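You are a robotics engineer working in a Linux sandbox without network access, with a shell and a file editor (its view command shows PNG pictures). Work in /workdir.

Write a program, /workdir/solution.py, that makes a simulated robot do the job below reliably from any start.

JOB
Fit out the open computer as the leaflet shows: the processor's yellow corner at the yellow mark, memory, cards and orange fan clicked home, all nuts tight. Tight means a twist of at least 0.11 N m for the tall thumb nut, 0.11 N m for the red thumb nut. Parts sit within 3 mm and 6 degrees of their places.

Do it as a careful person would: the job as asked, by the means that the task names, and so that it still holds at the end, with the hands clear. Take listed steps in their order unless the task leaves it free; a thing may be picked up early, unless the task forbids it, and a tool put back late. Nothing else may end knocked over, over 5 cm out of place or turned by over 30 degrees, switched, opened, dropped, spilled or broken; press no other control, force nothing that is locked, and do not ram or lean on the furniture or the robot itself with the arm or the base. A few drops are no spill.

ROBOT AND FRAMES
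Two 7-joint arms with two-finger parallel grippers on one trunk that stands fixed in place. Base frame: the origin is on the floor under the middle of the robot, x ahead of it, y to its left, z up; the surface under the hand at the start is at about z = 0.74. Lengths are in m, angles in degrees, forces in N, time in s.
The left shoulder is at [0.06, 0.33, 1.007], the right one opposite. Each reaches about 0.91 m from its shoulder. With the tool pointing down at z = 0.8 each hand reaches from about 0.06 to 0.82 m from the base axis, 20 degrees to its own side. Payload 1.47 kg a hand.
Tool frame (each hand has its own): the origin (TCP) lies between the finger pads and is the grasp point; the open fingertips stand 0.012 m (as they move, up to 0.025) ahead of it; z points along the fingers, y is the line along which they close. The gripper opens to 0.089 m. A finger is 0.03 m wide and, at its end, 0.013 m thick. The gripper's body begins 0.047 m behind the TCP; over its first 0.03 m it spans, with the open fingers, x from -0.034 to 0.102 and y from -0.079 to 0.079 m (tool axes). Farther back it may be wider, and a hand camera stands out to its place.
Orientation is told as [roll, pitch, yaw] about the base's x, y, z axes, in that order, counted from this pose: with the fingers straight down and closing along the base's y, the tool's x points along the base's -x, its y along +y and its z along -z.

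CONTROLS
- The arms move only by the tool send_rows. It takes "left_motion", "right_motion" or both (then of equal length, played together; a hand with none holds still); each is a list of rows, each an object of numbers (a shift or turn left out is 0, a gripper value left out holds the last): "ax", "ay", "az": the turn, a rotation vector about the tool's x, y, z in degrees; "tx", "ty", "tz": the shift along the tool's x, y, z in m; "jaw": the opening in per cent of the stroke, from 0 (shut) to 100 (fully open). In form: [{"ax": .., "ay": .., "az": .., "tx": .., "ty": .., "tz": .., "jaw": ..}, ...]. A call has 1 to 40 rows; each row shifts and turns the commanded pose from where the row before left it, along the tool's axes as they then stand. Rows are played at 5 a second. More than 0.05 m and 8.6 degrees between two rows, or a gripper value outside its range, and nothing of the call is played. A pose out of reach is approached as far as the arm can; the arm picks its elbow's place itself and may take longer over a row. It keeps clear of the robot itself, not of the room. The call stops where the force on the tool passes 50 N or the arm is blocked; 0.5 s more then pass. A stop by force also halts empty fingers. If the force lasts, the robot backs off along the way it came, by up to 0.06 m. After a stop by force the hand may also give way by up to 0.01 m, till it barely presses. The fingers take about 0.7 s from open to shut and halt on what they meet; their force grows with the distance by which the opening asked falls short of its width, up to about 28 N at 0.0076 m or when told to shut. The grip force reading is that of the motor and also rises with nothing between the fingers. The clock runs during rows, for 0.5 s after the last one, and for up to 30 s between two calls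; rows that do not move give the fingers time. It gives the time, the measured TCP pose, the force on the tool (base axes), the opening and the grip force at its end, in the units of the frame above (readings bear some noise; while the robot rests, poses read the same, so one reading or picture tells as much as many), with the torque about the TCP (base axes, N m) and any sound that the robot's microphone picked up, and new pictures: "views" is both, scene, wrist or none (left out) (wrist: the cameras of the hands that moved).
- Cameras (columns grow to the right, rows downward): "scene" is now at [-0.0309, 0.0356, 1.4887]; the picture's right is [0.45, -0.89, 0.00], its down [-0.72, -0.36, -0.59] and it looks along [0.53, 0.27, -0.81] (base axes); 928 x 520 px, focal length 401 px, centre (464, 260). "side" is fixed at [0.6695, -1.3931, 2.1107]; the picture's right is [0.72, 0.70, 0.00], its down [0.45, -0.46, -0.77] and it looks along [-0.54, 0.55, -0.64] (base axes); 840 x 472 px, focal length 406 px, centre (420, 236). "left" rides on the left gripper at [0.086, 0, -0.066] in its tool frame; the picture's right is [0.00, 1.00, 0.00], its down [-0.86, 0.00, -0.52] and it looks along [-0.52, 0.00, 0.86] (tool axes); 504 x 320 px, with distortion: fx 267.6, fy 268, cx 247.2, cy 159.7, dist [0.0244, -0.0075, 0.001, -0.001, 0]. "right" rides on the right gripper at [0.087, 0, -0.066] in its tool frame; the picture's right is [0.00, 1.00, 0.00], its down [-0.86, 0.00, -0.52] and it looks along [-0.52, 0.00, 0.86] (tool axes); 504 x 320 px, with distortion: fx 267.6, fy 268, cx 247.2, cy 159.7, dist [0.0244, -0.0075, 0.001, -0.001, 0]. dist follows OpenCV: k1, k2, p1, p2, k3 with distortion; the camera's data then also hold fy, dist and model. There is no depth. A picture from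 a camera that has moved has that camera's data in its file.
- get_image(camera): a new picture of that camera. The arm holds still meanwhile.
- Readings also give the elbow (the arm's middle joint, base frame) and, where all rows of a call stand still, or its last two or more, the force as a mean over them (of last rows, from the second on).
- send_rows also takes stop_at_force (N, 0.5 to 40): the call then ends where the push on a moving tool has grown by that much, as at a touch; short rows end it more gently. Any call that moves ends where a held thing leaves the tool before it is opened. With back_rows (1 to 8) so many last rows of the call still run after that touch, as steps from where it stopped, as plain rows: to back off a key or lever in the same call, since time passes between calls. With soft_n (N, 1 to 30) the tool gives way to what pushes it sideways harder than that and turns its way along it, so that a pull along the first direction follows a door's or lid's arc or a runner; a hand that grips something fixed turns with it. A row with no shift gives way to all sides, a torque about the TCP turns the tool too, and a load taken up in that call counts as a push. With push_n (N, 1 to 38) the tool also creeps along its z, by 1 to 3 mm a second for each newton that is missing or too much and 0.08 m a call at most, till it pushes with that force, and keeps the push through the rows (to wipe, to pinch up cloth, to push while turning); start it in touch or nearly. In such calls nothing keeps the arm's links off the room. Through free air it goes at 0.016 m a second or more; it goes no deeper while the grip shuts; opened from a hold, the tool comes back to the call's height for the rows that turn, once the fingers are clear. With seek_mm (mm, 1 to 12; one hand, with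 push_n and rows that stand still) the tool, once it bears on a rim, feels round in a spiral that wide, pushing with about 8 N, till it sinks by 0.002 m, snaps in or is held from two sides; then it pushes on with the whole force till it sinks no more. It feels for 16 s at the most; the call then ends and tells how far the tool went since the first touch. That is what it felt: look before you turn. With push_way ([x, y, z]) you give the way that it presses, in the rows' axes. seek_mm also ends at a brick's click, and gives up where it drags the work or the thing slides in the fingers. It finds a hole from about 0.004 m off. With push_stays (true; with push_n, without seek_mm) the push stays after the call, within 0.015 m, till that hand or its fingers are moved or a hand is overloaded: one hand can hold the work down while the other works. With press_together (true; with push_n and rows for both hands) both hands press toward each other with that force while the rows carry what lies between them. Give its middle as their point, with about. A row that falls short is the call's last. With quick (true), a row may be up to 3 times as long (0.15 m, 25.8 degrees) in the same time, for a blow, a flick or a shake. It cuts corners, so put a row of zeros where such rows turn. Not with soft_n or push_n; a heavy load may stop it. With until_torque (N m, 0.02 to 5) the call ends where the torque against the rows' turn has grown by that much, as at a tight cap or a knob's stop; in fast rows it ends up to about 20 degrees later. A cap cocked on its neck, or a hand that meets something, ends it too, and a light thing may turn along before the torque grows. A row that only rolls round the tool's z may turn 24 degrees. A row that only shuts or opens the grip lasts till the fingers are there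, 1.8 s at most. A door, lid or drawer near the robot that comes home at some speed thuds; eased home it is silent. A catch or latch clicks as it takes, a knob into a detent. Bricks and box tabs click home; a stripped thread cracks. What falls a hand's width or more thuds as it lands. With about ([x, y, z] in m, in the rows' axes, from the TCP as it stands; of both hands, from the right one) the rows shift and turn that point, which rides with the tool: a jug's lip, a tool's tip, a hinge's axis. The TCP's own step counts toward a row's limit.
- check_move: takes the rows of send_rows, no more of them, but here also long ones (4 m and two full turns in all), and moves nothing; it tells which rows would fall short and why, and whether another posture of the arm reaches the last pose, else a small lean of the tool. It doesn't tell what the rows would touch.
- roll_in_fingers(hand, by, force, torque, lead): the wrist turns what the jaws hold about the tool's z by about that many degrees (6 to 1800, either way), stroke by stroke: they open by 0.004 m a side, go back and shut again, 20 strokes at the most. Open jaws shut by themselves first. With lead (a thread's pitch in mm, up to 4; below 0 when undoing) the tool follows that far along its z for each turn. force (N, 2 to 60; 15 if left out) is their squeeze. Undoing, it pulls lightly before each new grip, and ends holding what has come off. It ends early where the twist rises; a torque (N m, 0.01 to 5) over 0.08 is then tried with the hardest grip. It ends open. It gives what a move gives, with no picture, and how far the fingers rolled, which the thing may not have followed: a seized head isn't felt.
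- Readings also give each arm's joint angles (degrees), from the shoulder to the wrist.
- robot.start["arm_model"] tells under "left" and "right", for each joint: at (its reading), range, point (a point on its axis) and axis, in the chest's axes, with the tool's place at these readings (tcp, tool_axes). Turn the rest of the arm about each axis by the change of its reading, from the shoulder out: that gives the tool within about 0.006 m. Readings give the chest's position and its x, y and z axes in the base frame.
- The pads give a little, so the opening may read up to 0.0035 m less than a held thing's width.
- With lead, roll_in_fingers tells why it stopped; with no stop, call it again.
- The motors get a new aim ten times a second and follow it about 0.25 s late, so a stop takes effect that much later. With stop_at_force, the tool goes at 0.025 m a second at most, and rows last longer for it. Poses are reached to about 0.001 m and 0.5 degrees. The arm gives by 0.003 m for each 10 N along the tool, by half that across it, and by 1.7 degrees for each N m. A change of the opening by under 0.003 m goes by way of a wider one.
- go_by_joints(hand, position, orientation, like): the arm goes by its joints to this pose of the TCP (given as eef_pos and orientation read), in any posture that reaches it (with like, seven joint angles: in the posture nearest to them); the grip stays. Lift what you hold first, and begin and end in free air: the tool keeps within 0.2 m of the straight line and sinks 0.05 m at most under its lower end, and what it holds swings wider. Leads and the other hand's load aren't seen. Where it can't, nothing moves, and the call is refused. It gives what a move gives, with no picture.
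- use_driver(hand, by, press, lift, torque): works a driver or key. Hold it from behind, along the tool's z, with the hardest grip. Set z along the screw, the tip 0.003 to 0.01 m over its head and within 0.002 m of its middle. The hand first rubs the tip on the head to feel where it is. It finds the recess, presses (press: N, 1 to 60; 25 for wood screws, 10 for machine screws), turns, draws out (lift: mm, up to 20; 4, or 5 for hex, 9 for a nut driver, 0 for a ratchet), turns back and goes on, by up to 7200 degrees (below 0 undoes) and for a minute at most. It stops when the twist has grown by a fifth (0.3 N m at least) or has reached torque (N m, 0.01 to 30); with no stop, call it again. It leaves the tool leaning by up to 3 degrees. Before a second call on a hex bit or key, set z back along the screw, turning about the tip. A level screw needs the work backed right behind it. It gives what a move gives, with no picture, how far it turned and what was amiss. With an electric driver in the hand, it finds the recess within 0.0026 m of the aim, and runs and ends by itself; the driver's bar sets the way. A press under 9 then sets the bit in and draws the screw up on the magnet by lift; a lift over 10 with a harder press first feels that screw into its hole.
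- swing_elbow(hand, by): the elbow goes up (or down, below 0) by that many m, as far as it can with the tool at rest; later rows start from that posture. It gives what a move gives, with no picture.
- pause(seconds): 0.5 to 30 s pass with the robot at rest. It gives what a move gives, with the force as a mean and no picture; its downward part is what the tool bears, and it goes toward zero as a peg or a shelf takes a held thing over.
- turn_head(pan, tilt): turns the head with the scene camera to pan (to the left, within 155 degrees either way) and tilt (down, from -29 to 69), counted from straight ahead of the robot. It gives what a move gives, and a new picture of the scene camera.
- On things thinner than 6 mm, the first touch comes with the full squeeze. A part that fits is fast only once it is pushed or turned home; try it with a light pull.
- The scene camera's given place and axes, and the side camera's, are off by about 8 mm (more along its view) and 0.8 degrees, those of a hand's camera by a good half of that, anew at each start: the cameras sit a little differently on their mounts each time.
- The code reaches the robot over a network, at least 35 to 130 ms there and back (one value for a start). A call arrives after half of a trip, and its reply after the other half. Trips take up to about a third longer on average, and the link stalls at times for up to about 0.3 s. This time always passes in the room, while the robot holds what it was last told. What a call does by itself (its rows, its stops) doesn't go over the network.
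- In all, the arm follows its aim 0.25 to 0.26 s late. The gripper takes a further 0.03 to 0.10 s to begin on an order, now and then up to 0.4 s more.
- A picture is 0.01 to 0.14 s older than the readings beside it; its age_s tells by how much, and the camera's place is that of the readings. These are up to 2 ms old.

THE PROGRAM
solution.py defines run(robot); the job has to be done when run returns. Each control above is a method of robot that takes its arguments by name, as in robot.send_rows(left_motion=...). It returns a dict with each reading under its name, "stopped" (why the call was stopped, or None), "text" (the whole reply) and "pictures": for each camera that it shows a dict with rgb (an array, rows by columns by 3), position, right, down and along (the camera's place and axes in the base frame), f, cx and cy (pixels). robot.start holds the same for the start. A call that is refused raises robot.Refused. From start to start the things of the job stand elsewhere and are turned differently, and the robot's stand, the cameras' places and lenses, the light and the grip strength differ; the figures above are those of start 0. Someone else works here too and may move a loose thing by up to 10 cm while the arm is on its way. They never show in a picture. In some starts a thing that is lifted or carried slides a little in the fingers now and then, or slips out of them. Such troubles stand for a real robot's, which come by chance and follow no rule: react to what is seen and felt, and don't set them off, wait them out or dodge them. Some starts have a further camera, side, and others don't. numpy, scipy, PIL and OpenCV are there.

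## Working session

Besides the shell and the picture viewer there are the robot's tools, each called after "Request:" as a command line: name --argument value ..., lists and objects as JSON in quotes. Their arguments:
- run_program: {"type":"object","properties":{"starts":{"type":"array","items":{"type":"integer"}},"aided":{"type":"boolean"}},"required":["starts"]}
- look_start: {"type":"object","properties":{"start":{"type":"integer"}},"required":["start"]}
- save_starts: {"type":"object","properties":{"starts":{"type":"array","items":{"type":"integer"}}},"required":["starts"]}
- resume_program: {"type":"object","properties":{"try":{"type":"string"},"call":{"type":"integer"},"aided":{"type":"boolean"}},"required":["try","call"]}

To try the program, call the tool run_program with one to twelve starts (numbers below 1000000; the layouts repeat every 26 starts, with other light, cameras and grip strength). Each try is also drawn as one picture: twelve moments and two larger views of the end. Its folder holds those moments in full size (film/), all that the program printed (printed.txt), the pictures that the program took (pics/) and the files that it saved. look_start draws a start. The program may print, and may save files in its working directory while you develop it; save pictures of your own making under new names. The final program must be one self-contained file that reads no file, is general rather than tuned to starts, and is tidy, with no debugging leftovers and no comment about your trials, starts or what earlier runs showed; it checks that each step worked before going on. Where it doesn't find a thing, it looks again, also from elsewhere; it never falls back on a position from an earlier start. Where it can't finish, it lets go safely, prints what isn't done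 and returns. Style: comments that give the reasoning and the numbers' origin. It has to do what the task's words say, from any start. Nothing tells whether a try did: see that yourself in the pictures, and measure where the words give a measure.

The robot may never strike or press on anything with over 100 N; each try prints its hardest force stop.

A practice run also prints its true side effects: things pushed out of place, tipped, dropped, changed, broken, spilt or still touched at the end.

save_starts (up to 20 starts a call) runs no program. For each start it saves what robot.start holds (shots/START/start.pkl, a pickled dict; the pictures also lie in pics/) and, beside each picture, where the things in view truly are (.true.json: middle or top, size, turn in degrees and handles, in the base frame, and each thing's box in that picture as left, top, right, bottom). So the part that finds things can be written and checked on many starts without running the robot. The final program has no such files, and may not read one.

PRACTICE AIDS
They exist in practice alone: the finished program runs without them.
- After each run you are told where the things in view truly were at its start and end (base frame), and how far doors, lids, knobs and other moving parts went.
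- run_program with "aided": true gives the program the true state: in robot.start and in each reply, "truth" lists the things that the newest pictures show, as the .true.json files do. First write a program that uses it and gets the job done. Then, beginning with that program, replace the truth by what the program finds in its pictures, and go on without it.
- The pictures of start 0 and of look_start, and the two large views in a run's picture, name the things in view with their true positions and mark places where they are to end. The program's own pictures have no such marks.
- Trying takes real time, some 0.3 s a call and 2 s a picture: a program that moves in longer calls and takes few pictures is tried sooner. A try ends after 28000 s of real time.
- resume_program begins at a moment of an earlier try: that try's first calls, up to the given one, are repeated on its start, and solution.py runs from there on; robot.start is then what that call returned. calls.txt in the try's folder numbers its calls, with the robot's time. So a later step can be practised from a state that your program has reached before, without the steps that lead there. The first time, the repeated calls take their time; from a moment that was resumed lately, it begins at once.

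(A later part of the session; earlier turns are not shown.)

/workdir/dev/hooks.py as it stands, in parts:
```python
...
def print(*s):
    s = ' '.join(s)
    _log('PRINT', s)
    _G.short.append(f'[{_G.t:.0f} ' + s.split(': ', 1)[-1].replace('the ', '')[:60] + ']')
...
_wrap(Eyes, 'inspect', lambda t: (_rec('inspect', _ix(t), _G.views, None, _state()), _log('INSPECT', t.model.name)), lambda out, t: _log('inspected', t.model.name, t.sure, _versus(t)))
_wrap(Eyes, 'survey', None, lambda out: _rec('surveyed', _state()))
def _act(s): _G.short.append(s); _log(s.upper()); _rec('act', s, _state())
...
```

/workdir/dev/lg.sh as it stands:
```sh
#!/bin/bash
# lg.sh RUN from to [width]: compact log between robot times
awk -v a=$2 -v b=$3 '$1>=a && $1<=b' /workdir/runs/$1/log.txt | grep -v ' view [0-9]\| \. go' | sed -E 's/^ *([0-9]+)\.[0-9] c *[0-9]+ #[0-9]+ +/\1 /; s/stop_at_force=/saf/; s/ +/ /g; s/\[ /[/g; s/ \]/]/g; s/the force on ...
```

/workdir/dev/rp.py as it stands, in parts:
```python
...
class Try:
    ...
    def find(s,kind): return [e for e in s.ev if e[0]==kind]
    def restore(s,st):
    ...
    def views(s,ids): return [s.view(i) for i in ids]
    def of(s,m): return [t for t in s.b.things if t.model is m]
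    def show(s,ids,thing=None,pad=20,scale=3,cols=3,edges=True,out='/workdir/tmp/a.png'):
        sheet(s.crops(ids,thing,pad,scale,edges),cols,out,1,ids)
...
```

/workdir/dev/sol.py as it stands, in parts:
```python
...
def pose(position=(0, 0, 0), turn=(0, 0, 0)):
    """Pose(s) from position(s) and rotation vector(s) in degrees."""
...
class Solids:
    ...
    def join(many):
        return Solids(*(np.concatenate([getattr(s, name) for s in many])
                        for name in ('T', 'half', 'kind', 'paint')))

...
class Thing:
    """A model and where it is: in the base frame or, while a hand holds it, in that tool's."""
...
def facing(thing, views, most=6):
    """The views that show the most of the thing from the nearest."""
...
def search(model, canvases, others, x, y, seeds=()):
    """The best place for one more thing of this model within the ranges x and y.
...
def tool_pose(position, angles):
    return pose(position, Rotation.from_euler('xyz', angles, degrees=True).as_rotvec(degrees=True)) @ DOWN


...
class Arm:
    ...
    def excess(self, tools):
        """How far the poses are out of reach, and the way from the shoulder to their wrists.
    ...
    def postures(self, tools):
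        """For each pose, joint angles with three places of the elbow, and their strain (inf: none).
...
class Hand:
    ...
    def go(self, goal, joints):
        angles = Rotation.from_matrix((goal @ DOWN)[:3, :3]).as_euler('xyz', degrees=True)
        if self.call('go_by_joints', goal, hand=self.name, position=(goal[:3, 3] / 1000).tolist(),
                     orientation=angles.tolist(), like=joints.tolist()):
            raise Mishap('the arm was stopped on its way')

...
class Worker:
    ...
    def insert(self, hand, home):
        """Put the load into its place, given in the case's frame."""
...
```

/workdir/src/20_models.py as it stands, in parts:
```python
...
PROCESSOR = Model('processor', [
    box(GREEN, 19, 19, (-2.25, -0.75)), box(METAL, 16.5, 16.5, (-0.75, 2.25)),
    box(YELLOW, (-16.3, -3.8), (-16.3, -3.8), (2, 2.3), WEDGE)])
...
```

View /workdir/tmp/a.png

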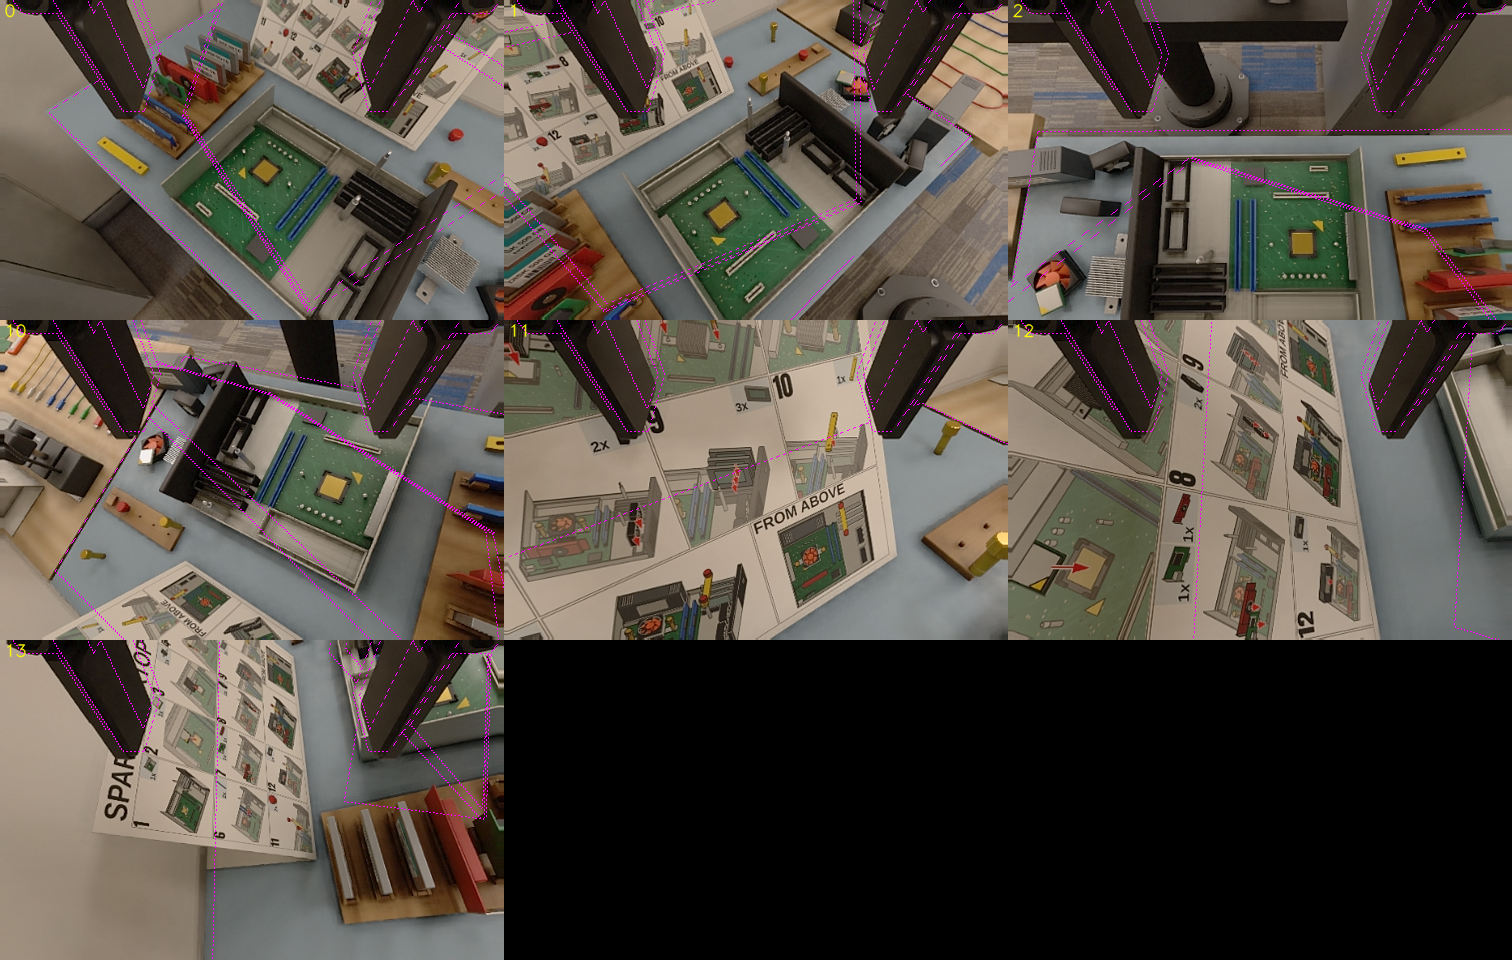

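```bash
cd /workdir && cat > tmp/t2.py <<'E'
import sys; sys.path.insert(0,'/workdir/dev')
from rp import *
import re
t=Try('020_start314'); b=t.b
for f in sorted(glob.glob('runs/020_start*/log.txt')+glob.glob('runs/019_start*/log.txt')):
    rows=[]
    for l in open(f):
        m=re.search(r'\. go (\w) .*-> \[([^]]*)\] \[([^]]*)\].*dt([\d.]+)',l)
        r=re.search(r'REFUSED go.*moved \[([^]]*)\] \[([^]]*)\] \[([^]]*)\]',l)
        if m:
            h=b.left if m[1]=='l' else b.right; T=tool_pose(np.array(m[2].split(),float),np.array(m[3].split(),float)); e=h.arm.excess(T[None])[0][0]
            if e>-14: rows.append(f'{m[1]}{e:.0f}/j4={h.arm.postures(T[None])[0][0,0,3]:.0f}/{m[4]}s')
        elif r:
            T=tool_pose(np.array(r[1].split(),float),np.array(r[2].split(),float)); rows.append(f'REF{b.left.arm.excess(T[None])[0][0]:.0f}')
    print(f[5:17],' '.join(rows))
E
python tmp/t2.py
```

```text
019_start295 l1/j4=45/1.6s l2/j4=45/1.7s l9/j4=36/1.1s l14/j4=25/1.9s l13/j4=30/1.2s l13/j4=28/1.4s l13/j4=29/1.2s l13/j4=27/1.7s l6/j4=41/1.3s l-6/j4=51/1.8s l4/j4=42/1.2s l-7/j4=52/2.1s l-12/j4=55/1.9s l5/j4=42/1.1s l-4/j4=50/1.5s l-12/j4=55/2.0s l7/j4=40/1.4s l14/j4=26/2.1s l5/j4=41/3.0s l14/j4=24/2.3s l12/j4=31/1.2s l15/j4=23/1.2s l13/j4=28/0.9s l13/j4=30/1.8s l8/j4=39/1.4s l-4/j4=50/1.1s l9/j4=37/1.8s l-2/j4=49/1.3s l-9/j4=54/1.9s l7/j4=39/1.3s l-2/j4=49/2.1s l-7/j4=52/1.2s l6/j4=40/2.1s l-4/j4=50/2.0s l-2/j4=49/4.1s l9/j4=37/3.6s l-10/j4=53/3.5s l7/j4=39/3.4s l1/j4=45/3.6s l8/j4=37/2.5s l-12/j4=55/4.0s l9/j4=36/1.9s l-4/j4=50/3.2s
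019_start297 l0/j4=46/2.6s l1/j4=46/2.5s l-9/j4=52/2.8s l12/j4=32/4.4s l-7/j4=52/1.6s l-10/j4=54/1.7s l-6/j4=52/2.0s l-11/j4=55/3.2s
019_start299 r-10/j4=54/2.9s
020_start312 l12/j4=30/1.9s
020_start313 l-2/j4=48/2.1s l-4/j4=50/1.9s l3/j4=44/1.7s l7/j4=40/2.1s l6/j4=40/1.0s l3/j4=44/3.4s
020_start314 l7/j4=40/2.1s l-0/j4=47/2.9s l13/j4=28/2.3s l13/j4=29/1.2s l6/j4=41/1.3s l13/j4=29/1.9s l13/j4=29/7.8s
020_start316 l-11/j4=54/1.3s l5/j4=42/1.9s l5/j4=41/2.3s
020_start317 l9/j4=36/2.6s l11/j4=34/2.1s l11/j4=33/0.9s
020_start318 l-14/j4=57/2.7s
020_start319 l3/j4=43/3.6s l9/j4=38/3.0s l11/j4=34/3.3s r-4/j4=48/2.5s
020_start322 l13/j4=30/3.9s l11/j4=34/2.8s l-0/j4=47/2.1s
020_start324 l-9/j4=53/1.9s l12/j4=30/1.9s l12/j4=32/2.2s l-8/j4=53/4.6s l6/j4=40/4.0s r-10/j4=54/1.6s r-11/j4=55/3.8s l2/j4=45/3.8s l-3/j4=49/3.8s l12/j4=31/2.7s l11/j4=34/2.7s
020_start325 REF16 l2/j4=45/2.0s REF16 l5/j4=42/0.9s l11/j4=33/1.1s l14/j4=24/1.2s REF16 REF16 l13/j4=29/1.2s REF16 l13/j4=28/0.8s l14/j4=26/0.9s l13/j4=29/1.2s REF16 REF16 l12/j4=31/1.1s REF16 l13/j4=29/0.9s l13/j4=26/1.0s l13/j4=29/1.5s REF16 l14/j4=23/1.3s l-13/j4=56/2.0s r-10/j4=54/3.0s
020_start327 
020_start328 
```

```bash
cd /workdir && dev/lg.sh 020_start313 140 305 200 | cut -c1-190 | head -90
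```

```text
144 ===== processor
144 INSPECT processor
161 measure processor [30, 31, 32] met 66 77 73 58 56 79 75 61 79 of 132 moved [-0.1 2.4 -0.6] [1.1 1. 0.8] err [0.1 1.8 -0.9] yaw 96/95 tilt 14/16
161 inspected processor True err [0.1 1.8 -0.9] yaw 96/95 tilt 14/16
161 PROC:L14
161 grip [0. 1. 0. 0. 0. -1. 0. 0. 23.3] 38.0
163 . se l 1 [0. 0. 0.] [44.0] -> [669. 47.9 922.2] [20.1 10.1 -178.4] F [-0.2 0.1 0.3] w44.5 dt2.2 
165 locate processor [33] met 88 64 83 of 186 moved [-0.2 0. -0.] [0.2 -0.3 -0.2] err [-0.1 1.8 -0.9] yaw 96/95 tilt 15/16
169 . se l 9 [0.2 0.8 83.1] saf4 -> [660.6 -9.4 812.3] [-14.9 0.6 95.8] F [-0.1 0.3 -0.2] w44.5 dt4.3 
169 locate processor [33, 34] met 92 52 88 of 220 moved [0.1 -0.2 -0.2] [-1.3 -1.6 -0.5] err [-0.1 1.6 -1.1] yaw 95/95 tilt 16/16
170 . se l 1 [-1.6 1.7 0.2] saf4 -> [659.8 -7.5 813.4] [-15.9 1.8 95.] F [-0.1 0.5 0.5] w44.5 dt1.0 
173 . se l 19 [0. 0. 47.] saf4 -> [666.5 -6.9 789.6] [-15.9 1.8 95.] F [0. -0.1 0.1] w44.5 dt3.1 STOP stopped in row 12 (left hand): touch
173 PRINT processor: the fingers met something before they were round the processor
173 RECOVER
178 . se l 11 [0. -0. -109.3] saf16 -> [633.7 -6.6 895.] [-15.9 1.8 95.] F [-0.1 -0.2 -0.3] w44.5 dt4.9 
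178 INSPECT processor
186 measure processor [35, 36, 37] met 78 77 77 72 72 79 79 61 80 of 199 moved [-0.6 -1.7 0.5] [2.1 -0.1 0.6] err [-0.6 -0.1 -0.6] yaw 96/95 tilt 16/16
186 inspected processor True err [-0.6 -0.1 -0.6] yaw 96/95 tilt 16/16
186 PROC:L16
186 grip [0. -1. 0. 0. 0. -1. 0. 0. 23.3] 38.0
188 . se l 1 [0. 0. 0.] [44.0] -> [618.4 -16.4 920.9] [20.3 9.9 -88.5] F [-0.6 -0.2 -0.8] w44.5 dt1.8 
189 locate processor [38] met 87 66 82 of 237 moved [0.2 0.3 0.] [0. -0.2 -0.2] err [-0.5 0.3 -0.5] yaw 95/95 tilt 17/16
193 . se l 9 [0.4 -0.1 85.] saf4 -> [659.2 -12. 814.] [16.4 0.4 -84.4] F [0.4 -0.5 0.9] w44.5 dt4.2 
193 locate processor [38, 39] met 63 61 78 of 303 moved [0.1 -0. 0.1] [0. 0.1 0.1] err [-0.4 0.3 -0.4] yaw 95/95 tilt 16/16
196 . se l 20 [-0.1 0.2 47.9] saf4 -> [666.8 -11.6 790.2] [16.4 0.4 -84.4] F [-0.8 0.2 -0.6] w44.5 dt3.7 STOP stopped in row 13 (left hand): touch
196 PRINT processor: the fingers met something before they were round the processor
196 RECOVER
201 . se l 11 [0. -0. -108.7] saf16 -> [634.4 -13.6 893.6] [16.4 0.4 -84.4] F [0.6 -0.1 -0.9] w44.5 dt5.0 
201 INSPECT processor
208 measure processor [40, 41, 42] met 84 85 85 63 64 72 71 65 74 of 122 moved [-0. 0.6 1.3] [-6.1 1. -1.6] err [-0.4 0.8 0.9] yaw 94/95 tilt 16/16
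208 inspected processor True err [-0.4 0.8 0.9] yaw 94/95 tilt 16/16
208 PROC:L16
208 grip [0. 1. 0. 0. 0. -1. 0. 0. 23.3] 38.0
210 . se l 1 [0. 0. 0.] [44.0] -> [669.1 48.6 921.3] [20.2 9.8 -178.2] F [0.6 0.4 -0.3] w44.5 dt2.1 
212 locate processor [43] met 89 75 82 of 172 moved [-0.2 0.1 -0.1] [0.3 -0. -0.] err [-0.6 0.9 0.9] yaw 94/95 tilt 16/16
216 . se l 9 [0.4 0.3 84.] saf4 -> [658.8 -4.6 815.3] [-15.1 5.5 94.] F [-0.1 0. -0.9] w44.5 dt4.3 
216 locate processor [43, 44] met 74 69 85 of 205 moved [0.6 0.2 -1.7] [3.3 -2.8 1.1] err [-0. 1.1 -0.8] yaw 95/95 tilt 18/16
218 . se l 1 [3.4 3.6 1.9] saf4 -> [657.6 -7.3 811.] [-18. 2.1 95.] F [-0.6 -0.8 -0.3] w44.5 dt1.8 
221 . se l 19 [-0. 0. 46.2] saf4 -> [664.1 -7.1 790.5] [-18. 2.1 95.] F [0.3 0.4 0.7] w44.5 dt3.0 STOP stopped in row 12 (left hand): touch
221 PRINT processor: the fingers met something before they were round the processor
221 RECOVER
226 . se l 12 [0. -0. -110.5] saf16 -> [631.2 -4.8 895.6] [-18.1 2.2 94.9] F [0.7 0.4 0.3] w44.5 dt5.0 
226 INSPECT processor
235 measure processor [45, 46, 47] met 76 79 77 75 77 72 73 75 80 of 166 moved [0.3 -0.5 -0.1] [0.5 2.4 0.5] err [0.3 0.6 -0.9] yaw 95/95 tilt 16/16
235 inspected processor True err [0.3 0.6 -0.9] yaw 95/95 tilt 16/16
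235 PROC:L16
235 grip [0. -1. 0. 0. 0. -1. 0. 0. 23.3] 38.0
237 . se l 1 [0. 0. 0.] [44.0] -> [619.8 -17.7 921.5] [20.4 9.7 -88.1] F [0.4 0.9 -0.8] w44.5 dt1.7 
238 locate processor [48] met 84 75 78 of 206 moved [0.1 -0.1 -0.4] [1.5 2.2 0.5] err [0.4 0.5 -1.3] yaw 96/95 tilt 14/16
242 . se l 9 [-3.4 3.7 85.3] saf4 -> [662.4 -12. 813.1] [13.6 0. -84.] F [-0.3 -0.3 -0.4] w44.5 dt4.4 
242 locate processor [48, 49] met 74 67 77 of 274 moved [-0.3 -0.1 0.6] [2.8 1.3 0.9] err [0.1 0.4 -0.7] yaw 97/95 tilt 13/16
243 . se l 1 [-3.7 1. -0.6] saf4 -> [664.7 -14.1 811.8] [12.7 3.1 -83.1] F [-0.1 0.8 -0.9] w44.5 dt1.2 
247 . se l 20 [0. 0. 48.8] saf4 -> [670.1 -13.8 788.7] [12.8 2.9 -83.2] F [-0.1 0.7 1.4] w44.5 dt3.3 STOP stopped in row 13 (left hand): touch
247 PRINT processor: the fingers met something before they were round the processor
247 RECOVER
251 . se l 11 [0. 0. -107.9] saf16 -> [645.8 -22.5 894.2] [12.8 3. -83.1] F [-0.6 -0.1 0.1] w44.5 dt4.8 
251 INSPECT processor
258 measure processor [50, 51, 52] met 58 76 76 58 57 59 61 59 69 of 102 moved [-0.5 0.8 1.6] [-1.3 -9.4 -1.9] err [-0.4 1.2 0.9] yaw 95/95 tilt 22/16
258 inspected processor True err [-0.4 1.2 0.9] yaw 95/95 tilt 22/16
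258 PROC:L22
258 grip [-1. 0. 0. 0. 0. -1. 0. 0. 23.3] 38.0
260 . se l 1 [0. 0. 0.] [44.0] -> [668.3 49.2 920.9] [20.1 9.9 -178.2] F [0.5 0.1 0.3] w44.5 dt1.7 
262 locate processor [53] met 71 51 76 of 163 moved [-0.3 -0.8 0.1] [0.2 -0.7 0.1] err [-0.6 0.3 1.] yaw 95/95 tilt 23/16
266 . se l 9 [-1.6 1.1 85.6] saf4 -> [651.7 -10.8 810.6] [-1. 22.3 -174.7] F [0.3 0. 0.1] w44.5 dt4.3 
266 locate processor [53, 54] met 65 45 67 of 202 moved [0.1 -0.1 -0.5] [-2.5 0.5 -1.] err [-0.6 0.3 0.6] yaw 94/95 tilt 22/16
268 . se l 1 [0.7 -3. 0.5] saf4 -> [651.5 -10.2 812.1] [1.6 21.8 -174.8] F [-0.2 1.1 0.] w44.5 dt1.3 
273 . se l 21 [0. -0. 50.3] saf4 -> [670.5 -9.4 768.5] [1.6 21.8 -174.8] F [-0.5 0.1 0.] w44.5 dt5.1 STOP stopped in row 21 (left hand): touch
275 . se l 7 [0. 0. 0.] [0.0] push_n=3 -> [670. -10.8 769.9] [1.2 22.1 -175.2] F [-0.8 -0.2 3.6] w37.7 dt2.1 
280 . se l 13 [47. 2.4 -115.8] saf16 -> [669.9 -8.5 892.4] [1.8 22.3 -175.1] F [0.1 0.1 0.2] w37.7 dt5.5 
280 locate processor held [55] met 39 39 40 40 16 43 33 40 42 of 40 moved [0.2 0. 0.1] [0. -0.3 -0.] err [0.7 0.5 -0.9] yaw 94/94 tilt 22/17
280 V0
286 locate processor held [56] met 39 39 43 51 18 34 30 44 48 of 57 moved [-1.5 0. 1.] [-0. -2.3 0.] err [0.7 0.4 -0.5] yaw -0/-1 tilt 2/5
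292 . se l 11 [-1.9 0. 108.9] saf4 -> [437.8 33.4 780.] [0. 2.4 89.9] F [-0.3 0.3 -0.2] w37.7 dt5.5 
295 . se l 13 [-0.8 0. 19.] saf4 -> [439.6 33.8 769.4] [-0.5 2.4 89.8] F [-0.1 -0.4 5.3] w10.3 dt2.9 STOP stopped in row 12 (left hand): touch
295 PRINT processor: the processor slipped out of the fingers
295 RECOVER
300 . se l 13 [0. 0. -120.3] saf16 -> [437.7 41.2 888.] [0.1 2.6 89.8] F [0.7 0.1 -1.5] w0.0 dt5.4 
300 PRINT FAIL the processor could not be put in
```

```bash
cd /workdir && cat > tmp/t1.py <<'E'
import sys; sys.path.insert(0,'/workdir/dev')
from rp import *
t=Try('020_start313'); e=[e for e in t.find('locate') if e[2]==[33,34]][0]; t.restore(e[-1]); b=t.b
p=t.of(PROCESSOR)[0]
for k in b.known: print(k.model.name,k.T[:3,3],k.T[:3,2])
t.show([30,31,32,33,34,39],p,pad=70,scale=3,cols=3)
E
python tmp/t1.py; grep -n "PEG_BOARD\|RACK" src/20_models.py
```

```text
table [0. 0. 0.] [0. 0. 1.]
case [526.89 299.71 740.  ] [ 0. -0.  1.]
leaflet [726.01 436.08 740.  ] [ 0. -0.  1.]
rack [566.13 580.57 740.  ] [-0. -0.  1.]
peg board [719.96  49.4  740.  ] [-0.  0.  1.]
power supply [527.4  -96.88 781.  ] [-0. -0.  1.]
graphics card [581.68 707.16 748.47] [ 0.01  1.   -0.  ]
disk drive [608.53 580.57 787.78] [ 0. -0.  1.]
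disk drive [650.66 579.27 787.77] [ 0. -0.  1.]
disk drive [692.78 578.52 787.8 ] [ 0. -0.  1.]
heat sink [552.81  71.36 757.5 ] [ 0. -0.  1.]
case fan [425.65 -22.42 769.6 ] [-0.  0.  1.]
case fan [411.76  87.5  769.6 ] [0. 0. 1.]
orange fan [612.31 -50.9  749.5 ] [-0. -0.  1.]
network card [534.43 524.68 760.03] [ 0.08 -0.99 -0.13]
memory stick [482.08 583.09 767.98] [-0. -0.  1.]
memory stick [440.14 584.17 768.04] [-0. -0.  1.]
clamp bar [382.75 602.96 745.05] [-0. -0.  1.]
processor [677.88  -8.15 747.08] [-0.25 -0.02  0.97]
tall thumb nut [666.08  40.35 763.55] [-0. -0.  1.]
tall thumb nut [664.31  91.34 763.55] [-0. -0.  1.]
red thumb nut [734.9   87.3  759.78] [ 0. -0.  1.]
red thumb nut [798.88 -25.16 750.05] [-0. -0.  1.]
157:RACK = Model('rack', [
164:PEG_BOARD = Model('peg board', [box(WOOD, 110, 24.8, (0, 9.7)), box(WOOD, (75, 95.5), 10, (9.7, 18))], loose=False)
169:RACK_SLOTS = {MEMORY: pose([(-126.8, 0, 28), (-84.8, 0, 28)]), NETWORK: pose([(-48.8, 13, 44)], -90 * Z),
```

View /workdir/tmp/a.png

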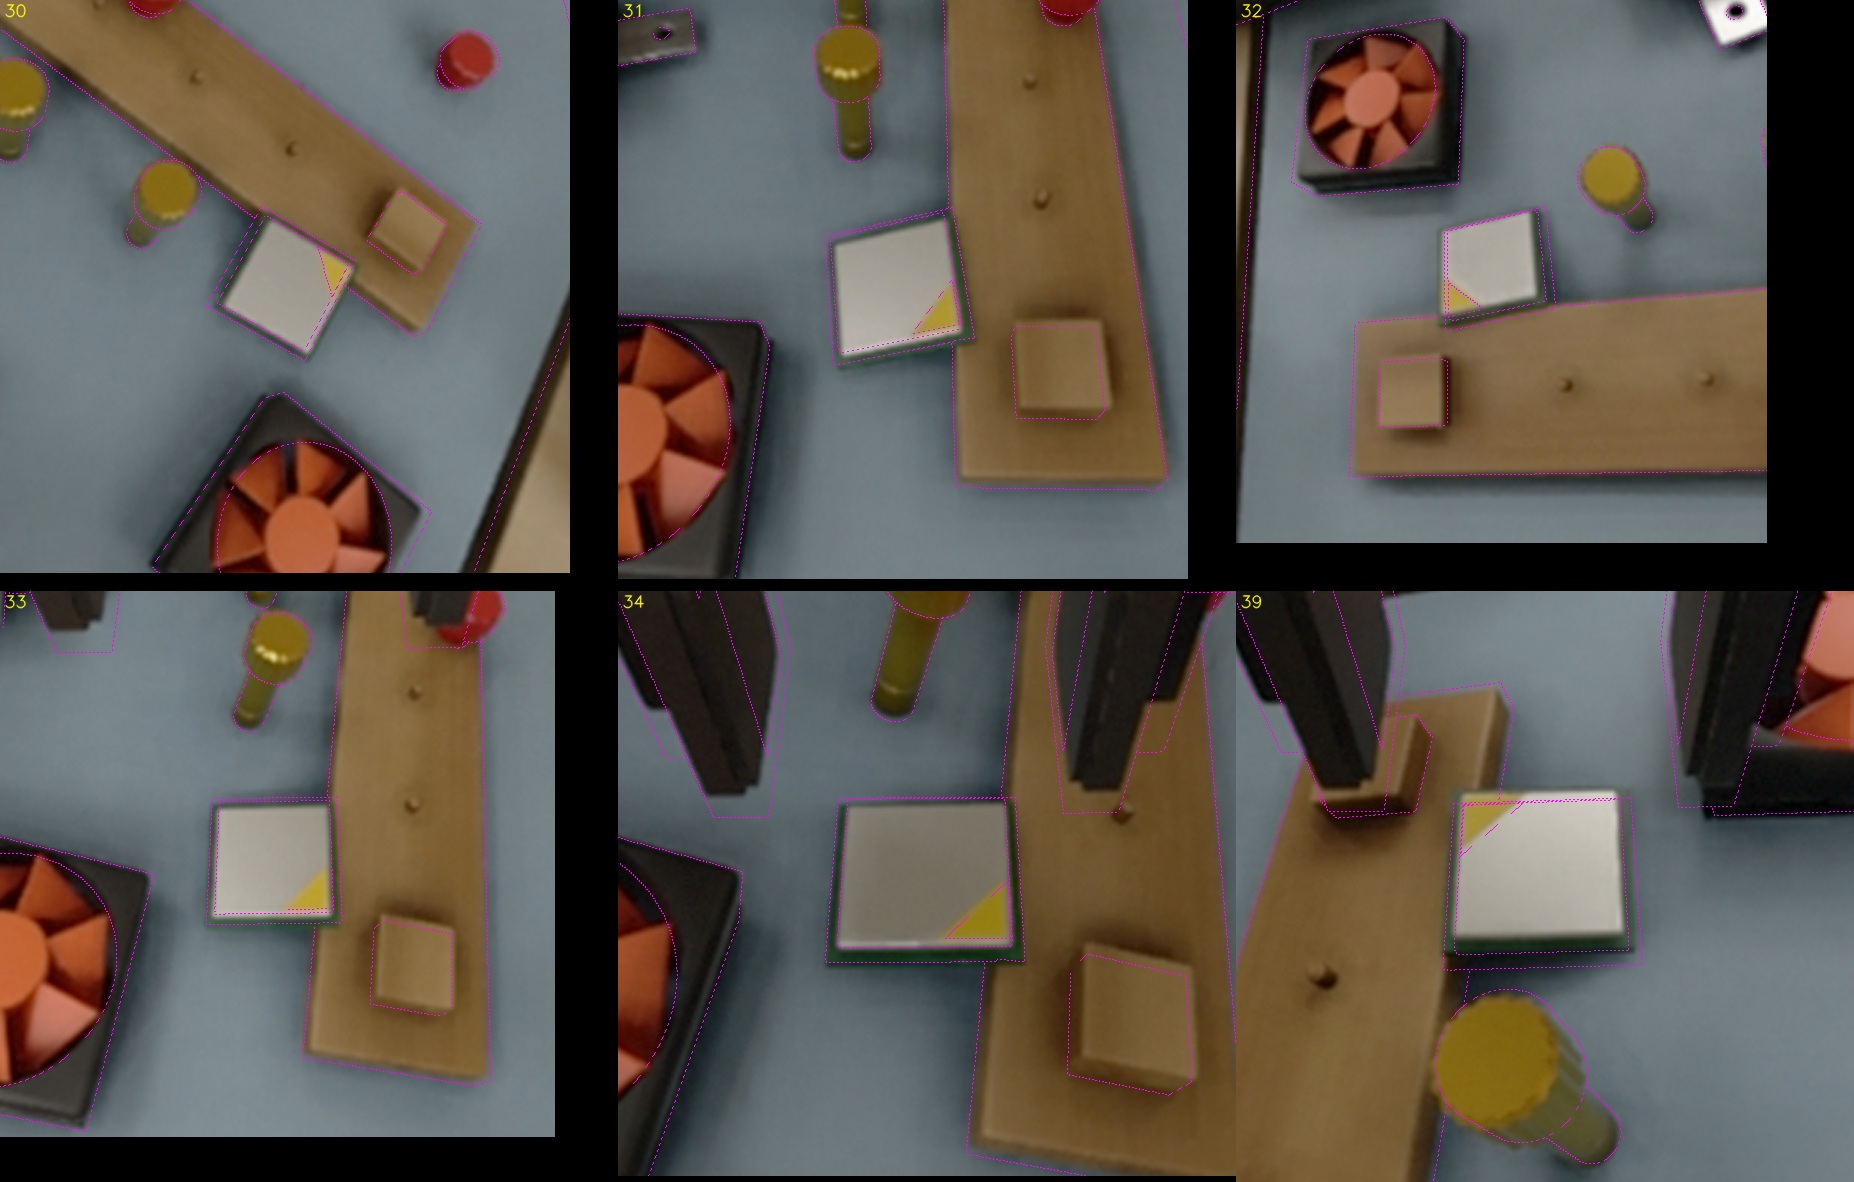

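```bash
cd /workdir && dev/lg.sh 020_start317 225 440 200 | grep -v 'grip \[\|INSPECT\|RECOV\|identify' | cut -c1-175 | head -100
```

```text
233 locate processor [51] met 59 80 71 of 222 moved [-0.1 0.2 0.2] [0.4 0.3 0.] err [-0.7 -0.1 -0.5] yaw -162/-162 tilt 15/18
238 . se r 8 [0.3 0.6 71.3] saf4 -> [661.3 -80.8 817.] [-4.5 0.3 -163.1] F [0.2 0.1 -0.8] w54.0 dt4.6 
238 locate processor [51, 52] met 89 71 71 of 263 moved [-0.1 0.1 0.1] [0.4 0. -0.2] err [-0.8 0. -0.5] yaw -162/-162 tilt 15/18
243 . se r 19 [-0.1 0.2 46.4] saf4 -> [661.4 -76.9 771.6] [-4.5 0.3 -163.1] F [0.8 -0.5 -0.3] w54.0 dt4.9 
244 . se r 1 [0. 0. 0.] [0.0] -> [661.4 -77.6 772.5] [-5.1 0.1 -163.1] F [-0.8 0.6 3.1] w37.0 dt1.5 
250 . se r 13 [0.7 -10.4 -125.3] saf16 -> [662.4 -78.6 898.2] [-5. 0.2 -163.1] F [0. -0.4 -1.1] w37.0 dt5.6 
250 locate processor held [53] met 64 of 48 moved [-0. 0. -0.] [0. 0.1 -0.] err [-0.8 -1.1 0.2] yaw -162/-161 tilt 16/18
250 V15
255 locate processor held [54] met 71 of 47 moved [-0.1 0. -0.1] [0. 0. -0.] err [1.4 -0.8 -0.2] yaw -90/-90 tilt 0/2
260 . se r 12 [-28.2 -0. 106.4] saf4 -> [550.1 -7.1 783.] [-0.1 14.8 -89.9] F [0.5 0.1 -0.7] w37.0 dt5.2 
263 . se r 13 [-4.9 -0. 18.4] saf4 -> [550.7 -8. 767.9] [0. 14.8 -89.9] F [0.1 0.4 0.8] w37.0 dt3.2 STOP stopped in row 13 (right hand): touch
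264 . se r 1 [0. 0. 0.] [46.0] -> [550.6 -8. 767.8] [-0.1 14.8 -89.9] F [-0.1 -0.2 -0.3] w46.1 dt1.1 
267 . se r 9 [0. 0. -45.] saf8 -> [549.9 -21.5 811.1] [0. 14.8 -89.9] F [-0.8 0. -0.5] w46.1 dt2.5 
270 . se r 9 [0. 0. -81.8] saf16 -> [550.6 -41.6 889.5] [-0.1 14.8 -89.9] F [0.2 0. -0.6] w46.1 dt3.9 
283 measure processor [55, 56, 57] met 92 76 76 75 92 76 84 86 95 of 162 moved [0.7 -0.7 -0.] [0. -0. 0.3] err [1.4 -0.4 0.2] yaw -90/-90 tilt 0/0
283 inspected processor True err [1.4 -0.4 0.2] yaw -90/-90 tilt 0/0
283 PROC:L0
285 . se l 1 [0. 0. 0.] [44.0] -> [582.9 37.8 913.8] [0.1 -15.2 -120.] F [-0.2 -0.1 0.3] w43.6 dt2.6 
287 locate processor [58] met 91 91 91 88 of 221 moved [-0.2 -0.3 -0.] [-0. 0. 0.] err [1.2 -0.7 0.2] yaw -90/-90 tilt 0/0
291 . se l 8 [-0.3 -0.2 76.9] saf4 -> [551.7 -13.7 810.9] [-0.1 0.1 -89.7] F [0.3 0.4 0.6] w43.6 dt4.2 
291 locate processor [58, 59] met 71 87 87 88 of 280 moved [-0.2 -0.1 -0.] [0. 0. -0.] err [1. -0.9 0.2] yaw -90/-90 tilt 0/0
297 . se l 21 [-0.1 -0.2 50.6] saf4 -> [552.7 -15.6 763.1] [0. 0.1 -89.7] F [0.6 0. 0.9] w43.6 dt5.3 STOP stopped in row 21 (left hand): touch
299 . se l 7 [0. 0. 0.] [0.0] push_n=3 -> [552.7 -14.7 765.7] [0.3 -0.2 -89.7] F [-0.2 -0.1 4.] w33.0 dt2.4 
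302 . se l 13 [-0.4 0.7 -124.2] saf16 -> [552.3 -13.4 805.1] [0.3 -0.3 -89.8] F [0.3 -0.6 -0.6] w0.0 dt2.6 STOP stopped in row 6 (left hand): the held thing left the tool; the
302 PRINT processor: the processor slipped out of the fingers
306 . se l 9 [0. 0. -83.2] saf16 -> [551.8 -14.7 887.5] [0.4 -0.3 -89.8] F [-0.4 -0.1 0.8] w0.0 dt3.9 
315 search processor like 1.30 met 0.82 gap -0 err [0.1 -0.6 1.7] yaw -90/-90 tilt 5/0
315 inspected processor False err [0.1 -0.6 1.7] yaw -90/-90 tilt 5/0
326 measure processor [64, 65, 66] met 83 83 80 84 83 83 86 87 88 of 177 moved [-0.2 1.1 -1.5] [0.1 -4.7 0.3] err [-0.1 0.5 0.2] yaw -90/-90 tilt 0/0
326 inspected processor True err [-0.1 0.5 0.2] yaw -90/-90 tilt 0/0
326 PROC:L0
329 . se l 1 [0. 0. 0.] [44.0] -> [583.8 38.7 913.5] [0.1 -15.1 -120.] F [0.4 -0.3 0.2] w43.5 dt2.7 
331 locate processor [67] met 91 83 83 80 of 230 moved [-0.3 0. 0.] [-0. -0. -0.] err [-0.4 0.5 0.2] yaw -90/-90 tilt 0/0
335 . se l 8 [0. -0.3 76.9] saf4 -> [551.6 -11.2 810.7] [-0.2 -0.1 -89.7] F [0.6 0.6 0.1] w43.5 dt4.1 
335 locate processor [67, 68] met 65 80 80 81 of 298 moved [0.1 0. -0.] [0. -0. -0.] err [-0.3 0.5 0.2] yaw -90/-90 tilt 0/0
341 . se l 21 [0. 0.1 50.6] saf4 -> [552.8 -11.8 763.7] [-0.2 -0.1 -89.7] F [-0.3 0.2 0.8] w43.5 dt5.6 STOP stopped in row 21 (left hand): touch
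343 . se l 7 [0. 0. 0.] [0.0] push_n=3 -> [551.7 -12.5 765.8] [0.2 0. -89.5] F [1.2 -0.2 1.8] w32.7 dt2.2 
347 . se l 13 [0. 0.4 -124.1] saf16 -> [551.3 -11.1 853.7] [0.1 0. -89.5] F [-1.3 0.3 0.3] w0.0 dt4.4 STOP stopped in row 11 (left hand): the held thing left the tool; the com
347 PRINT processor: the processor slipped out of the fingers
349 . se l 4 [-0. -0. -34.5] saf16 -> [552.7 -12.1 889.2] [0.2 0. -89.6] F [-0.2 -0.4 0.] w0.0 dt2.0 
360 search processor like 1.17 met 0.77 gap -0 err [-0.3 -0.9 2.2] yaw -95/-95 tilt 5/0
360 inspected processor False err [-0.3 -0.9 2.2] yaw -95/-95 tilt 5/0
370 measure processor [73, 74, 75] met 82 86 54 70 82 86 91 91 81 of 121 moved [2.4 1. -2.] [-1.2 -5.1 0.2] err [2.2 0.2 0.2] yaw -95/-95 tilt 0/0
370 inspected processor True err [2.2 0.2 0.2] yaw -95/-95 tilt 0/0
370 PROC:L0
372 . se l 1 [0. 0. 0.] [50.0] -> [585.2 38.2 912.8] [0. -15. -119.8] F [-0.1 0.8 1.1] w49.6 dt2.1 
374 locate processor [76] met 89 87 87 87 of 160 moved [-0.7 -0. -0.] [0. -0. 0.2] err [1.5 0.1 0.2] yaw -95/-95 tilt 0/0
378 . se l 8 [-0.1 -0.7 76.1] saf4 -> [554.1 -11.5 812.3] [0. 0. -94.6] F [0.3 0. 0.2] w49.6 dt4.0 
378 locate processor [76, 77] met 71 79 79 74 of 228 moved [0.2 -0. -0.] [0. -0. 0.] err [1.6 0.1 0.2] yaw -95/-95 tilt 0/0
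383 . se l 21 [-0. 0.2 51.4] saf4 -> [556.2 -12. 772.9] [0. 0.1 -94.6] F [0.2 0.6 -0.4] w49.6 dt4.8 STOP stopped in row 19 (left hand): touch
383 PRINT processor: the fingers met something before they were round the processor
388 . se l 12 [0. 0. -113.8] saf16 -> [555.3 -11.5 888.4] [0. 0. -94.6] F [0.8 0. -0.2] w49.6 dt5.2 
396 measure processor [78, 79, 80] met 79 76 69 67 79 76 79 80 82 of 84 moved [-2.5 -1.9 0.] [-0. 0. 0.1] err [-0.9 -1.8 0.3] yaw -95/-95 tilt 0/0
396 inspected processor True err [-0.9 -1.8 0.3] yaw -95/-95 tilt 0/0
396 PROC:L0
398 . se l 1 [0. 0. 0.] [44.0] -> [524.2 -63.7 912.] [0.1 -15.1 60.1] F [0.2 -0.3 -0.8] w43.5 dt2.1 
400 locate processor [81] met 87 89 89 87 of 146 moved [0.4 -0.5 -0.] [-0. -0. -0.2] err [-0.5 -2.2 0.2] yaw -95/-95 tilt 0/0
404 . se l 8 [0.4 -0.4 76.9] saf4 -> [553.8 -13.5 811.2] [-0.2 -0.2 85.2] F [0.5 0.2 -0.6] w43.5 dt4.1 
404 locate processor [81, 82] met 78 86 86 86 of 207 moved [0.2 0.7 -0.] [0. -0. -0.1] err [-0.3 -1.5 0.2] yaw -95/-95 tilt 0/0
409 . se l 21 [-0.7 -0.2 50.6] saf4 -> [552.1 -14.2 763.2] [-0.1 -0.1 85.2] F [-0.1 -0.6 0.2] w43.5 dt5.4 STOP stopped in row 21 (left hand): touch
411 . se l 7 [0. 0. 0.] [0.0] push_n=3 -> [553.4 -14.1 766.] [0.1 0.1 84.9] F [1.3 -0.5 3.6] w33.0 dt2.2 
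417 . se l 13 [0.2 0.2 -124.1] saf16 -> [552.7 -13.1 888.4] [0.2 0.1 84.9] F [-0.4 -0.5 0.1] w33.0 dt5.5 
417 locate processor held [83] met 40 40 37 40 3 35 63 37 46 of 47 moved [-0.2 0. -0.1] [-0. 0.1 0.] err [-0.3 -1.3 0.8] yaw -95/-95 tilt 0/0
417 I0
420 locate processor held [84] met 54 54 54 50 11 35 50 52 57 of 49 moved [-0.2 -0. -0.1] [0. 0.3 0.] err [0.6 -1.5 1.6] yaw -90/-90 tilt 0/0
420 locate case [84] met 71 72 of 779 moved [0.4 -0.2 0.] [0. 0. 0.1] err [0.8 0.1 0.] yaw -90/-90 tilt 0/0
426 . se l 10 [0.7 -0.2 93.4] saf4 -> [431.8 370.5 795.9] [-0.1 -0.3 89.9] F [-0.4 0.4 -0.5] w32.7 dt6.0 
426 locate processor held [85] met 52 52 56 56 17 45 45 54 52 of 49 moved [-0.2 -0. -0.2] [0. -0.1 -0.] err [-1.2 -2.3 0.6] yaw -90/-90 tilt 0/0
426 locate case [84, 85] met 48 61 of 1462 moved [-0.6 -0.5 0.] [0. 0. -0.] err [0.2 -0.4 0.] yaw -90/-90 tilt 0/0
428 . se l 1 [0.7 0.6 6.2] saf4 -> [433.3 368.7 791.4] [-0.1 -0.3 89.9] F [-0.3 -0.4 0.8] w32.7 dt1.7 
430 . se l 10 [0.1 -0. 11.5] saf4 -> [433.9 367.6 783.3] [-0.1 -0.3 89.9] F [0.2 -0.3 -0.7] w32.7 dt2.7 STOP stopped in row 10 (left hand): touch
433 . se l 8 [0. 0. 0.] soft_n=2 push_n=3 -> [434. 367.6 783.2] [-0.1 -0.1 89.7] F [-0.4 -0.3 2.1] w32.7 dt2.2 
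434 . se l 1 [0. 0. 0.] [48.7] -> [432.3 367.5 780.5] [-0.1 -0.2 89.9] F [-0.2 -0.1 -0.5] w49.5 dt1.0 
436 . se l 10 [0. 0. -45.] saf8 -> [433.4 367.9 825.7] [-0.2 -0.1 89.9] F [-0.3 0. -0.5] w49.5 dt2.5 
439 . se l 6 [-0. 0. -58.5] saf16 -> [433.2 364.8 884.7] [-0.2 -0.2 89.9] F [-0.3 -0.6 0.6] w49.5 dt3.1 
439 locate_seated processor [86, 87] met 59 58 60 60 of 109 moved [-0.5 0.9 -2.9] [0.2 0.1 0.4] err [0.5 -0.4 0.] yaw -90/-90 tilt 0/0
439 is_home True [-0.1 0.4 0.] 0.051730140048333595
439 is_home True [-0.1 0.4 0.] 0.051730140048333595
439 ===== heat sink
439 HEAT:L0
```

```bash
cd /workdir && grep "search proc" runs/020_start318/log.txt | cut -c20-150 | head -12; for s in 316 317 322; do grep "search proc" runs/020_start$s/log.txt | cut -c1-150 | head -5; done; cat > tmp/t1.py <<'E'
import sys; sys.path.insert(0,'/workdir/dev')
from rp import *
t=Try('020_start318'); e=t.find('surveyed')[0]; t.restore(e[-1]); b=t.b
p=Thing(PROCESSOR,pose((562,-141,758)))
vs=facing(p,t.views(range(0,25)),9); print([v.id for v in vs], b.x, b.y)
t.show([v.id for v in vs],p,pad=40,scale=3,cols=5)
E
python tmp/t1.py
```

```text
    search processor like 0.58 met 0.41 gap 4 err [ -6.1 503.2  35. ] yaw -65/148 tilt 110/41 BAD
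    search processor like 0.65 met 0.15 gap 10 err [-14.8 509.8  31.2] yaw 96/148 tilt 115/41 BAD
    search processor like 0.63 met 0.12 gap 7 err [-18.3 503.4  32.1] yaw 115/148 tilt 120/41 BAD
      search processor like 1.34 met 0.28 gap -6 err [ 35.4 676.4   6.3] yaw -79/148 tilt 64/41 BAD
      search processor like 0.78 met 0.10 gap 2 err [-126.4  531.2   39.7] yaw -55/148 tilt 66/41 BAD
      search processor like 0.77 met 0.12 gap 4 err [-125.5  528.3   37. ] yaw 153/148 tilt 120/41 BAD
      search processor like 0.55 met 0.10 gap -3 err [-126.9  533.1   36.4] yaw -142/148 tilt 58/41 BAD
      search processor like 1.02 met 0.30 gap -5 err [ 35.8 678.9  20.4] yaw 54/148 tilt 67/41 BAD
      search processor like 0.57 met 0.07 gap 3 err [-132.1  527.8   29.4] yaw 116/148 tilt 115/41 BAD
      search processor like 0.79 met 0.05 gap 2 err [-130.3  532.4   32.8] yaw -51/148 tilt 63/41 BAD
      search processor like 1.15 met 0.42 gap -5 err [ 35.7 668.1   6.4] yaw -77/148 tilt 66/41 BAD
      search processor like -1.33 met 0.11 gap -4 err [-144.9  524.9   33.1] yaw -124/148 tilt 124/41 BAD
  91.5 c 123 #51       search processor like 0.43 met 0.11 gap -7 err [128.5 571.2  -9. ] yaw 90/-171 tilt 6/39 BAD
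  91.5 c 139 #51       search processor like 0.50 met 0.22 gap -3 err [126.1 553.2 -11.8] yaw 90/-171 tilt 0/39 BAD
  91.5 c 146 #51       search processor like 0.50 met 0.21 gap -3 err [126.1 553.2 -11.8] yaw 90/-171 tilt 0/39 BAD
 191.5 c 181 #100        search processor like 1.11 met 0.61 gap -0 err [-1.6 -0.2  1. ] yaw -170/-171 tilt 42/39
  98.3 c 120 #52       search processor like 2.44 met 0.31 gap 10 err [-228.4  791.4    7.7] yaw 177/-162 tilt 170/18 BAD
  98.3 c 169 #52       search processor like 1.50 met 0.05 gap -5 err [-169.6  498.    18.7] yaw 10/-162 tilt 123/18 BAD
  98.3 c 199 #52       search processor like 1.36 met 0.15 gap -1 err [-166.7  496.9   24.5] yaw 40/-162 tilt 120/18 BAD
 198.8 c 229 #102        search processor like 0.99 met 0.61 gap -1 at [650.4 -80.8 748. ] yaw -160 tilt 13
 315.6 c 240 #157        search processor like 1.30 met 0.82 gap -0 err [ 0.1 -0.6  1.7] yaw -90/-90 tilt 5/0
 105.7 c 123 #55       search processor like 1.32 met 0.18 gap -2 err [-154.6  489.4   25.1] yaw -75/180 tilt 118/20 BAD
 105.7 c 142 #55       search processor like 1.28 met 0.12 gap -4 err [-167.4  498.1   16.8] yaw 94/180 tilt 121/20 BAD
 105.7 c 145 #55       search processor like 1.17 met 0.14 gap -6 err [-168.4  494.8   15.7] yaw -179/180 tilt 121/20 BAD
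 201.9 c 176 #103        search processor like 0.93 met 0.76 gap -1 at [651.  -63.7 747.8] yaw -180 tilt 16
[4, 7, 6, 8, 10, 1, 15] [298. 874.] [-154.  750.]
```

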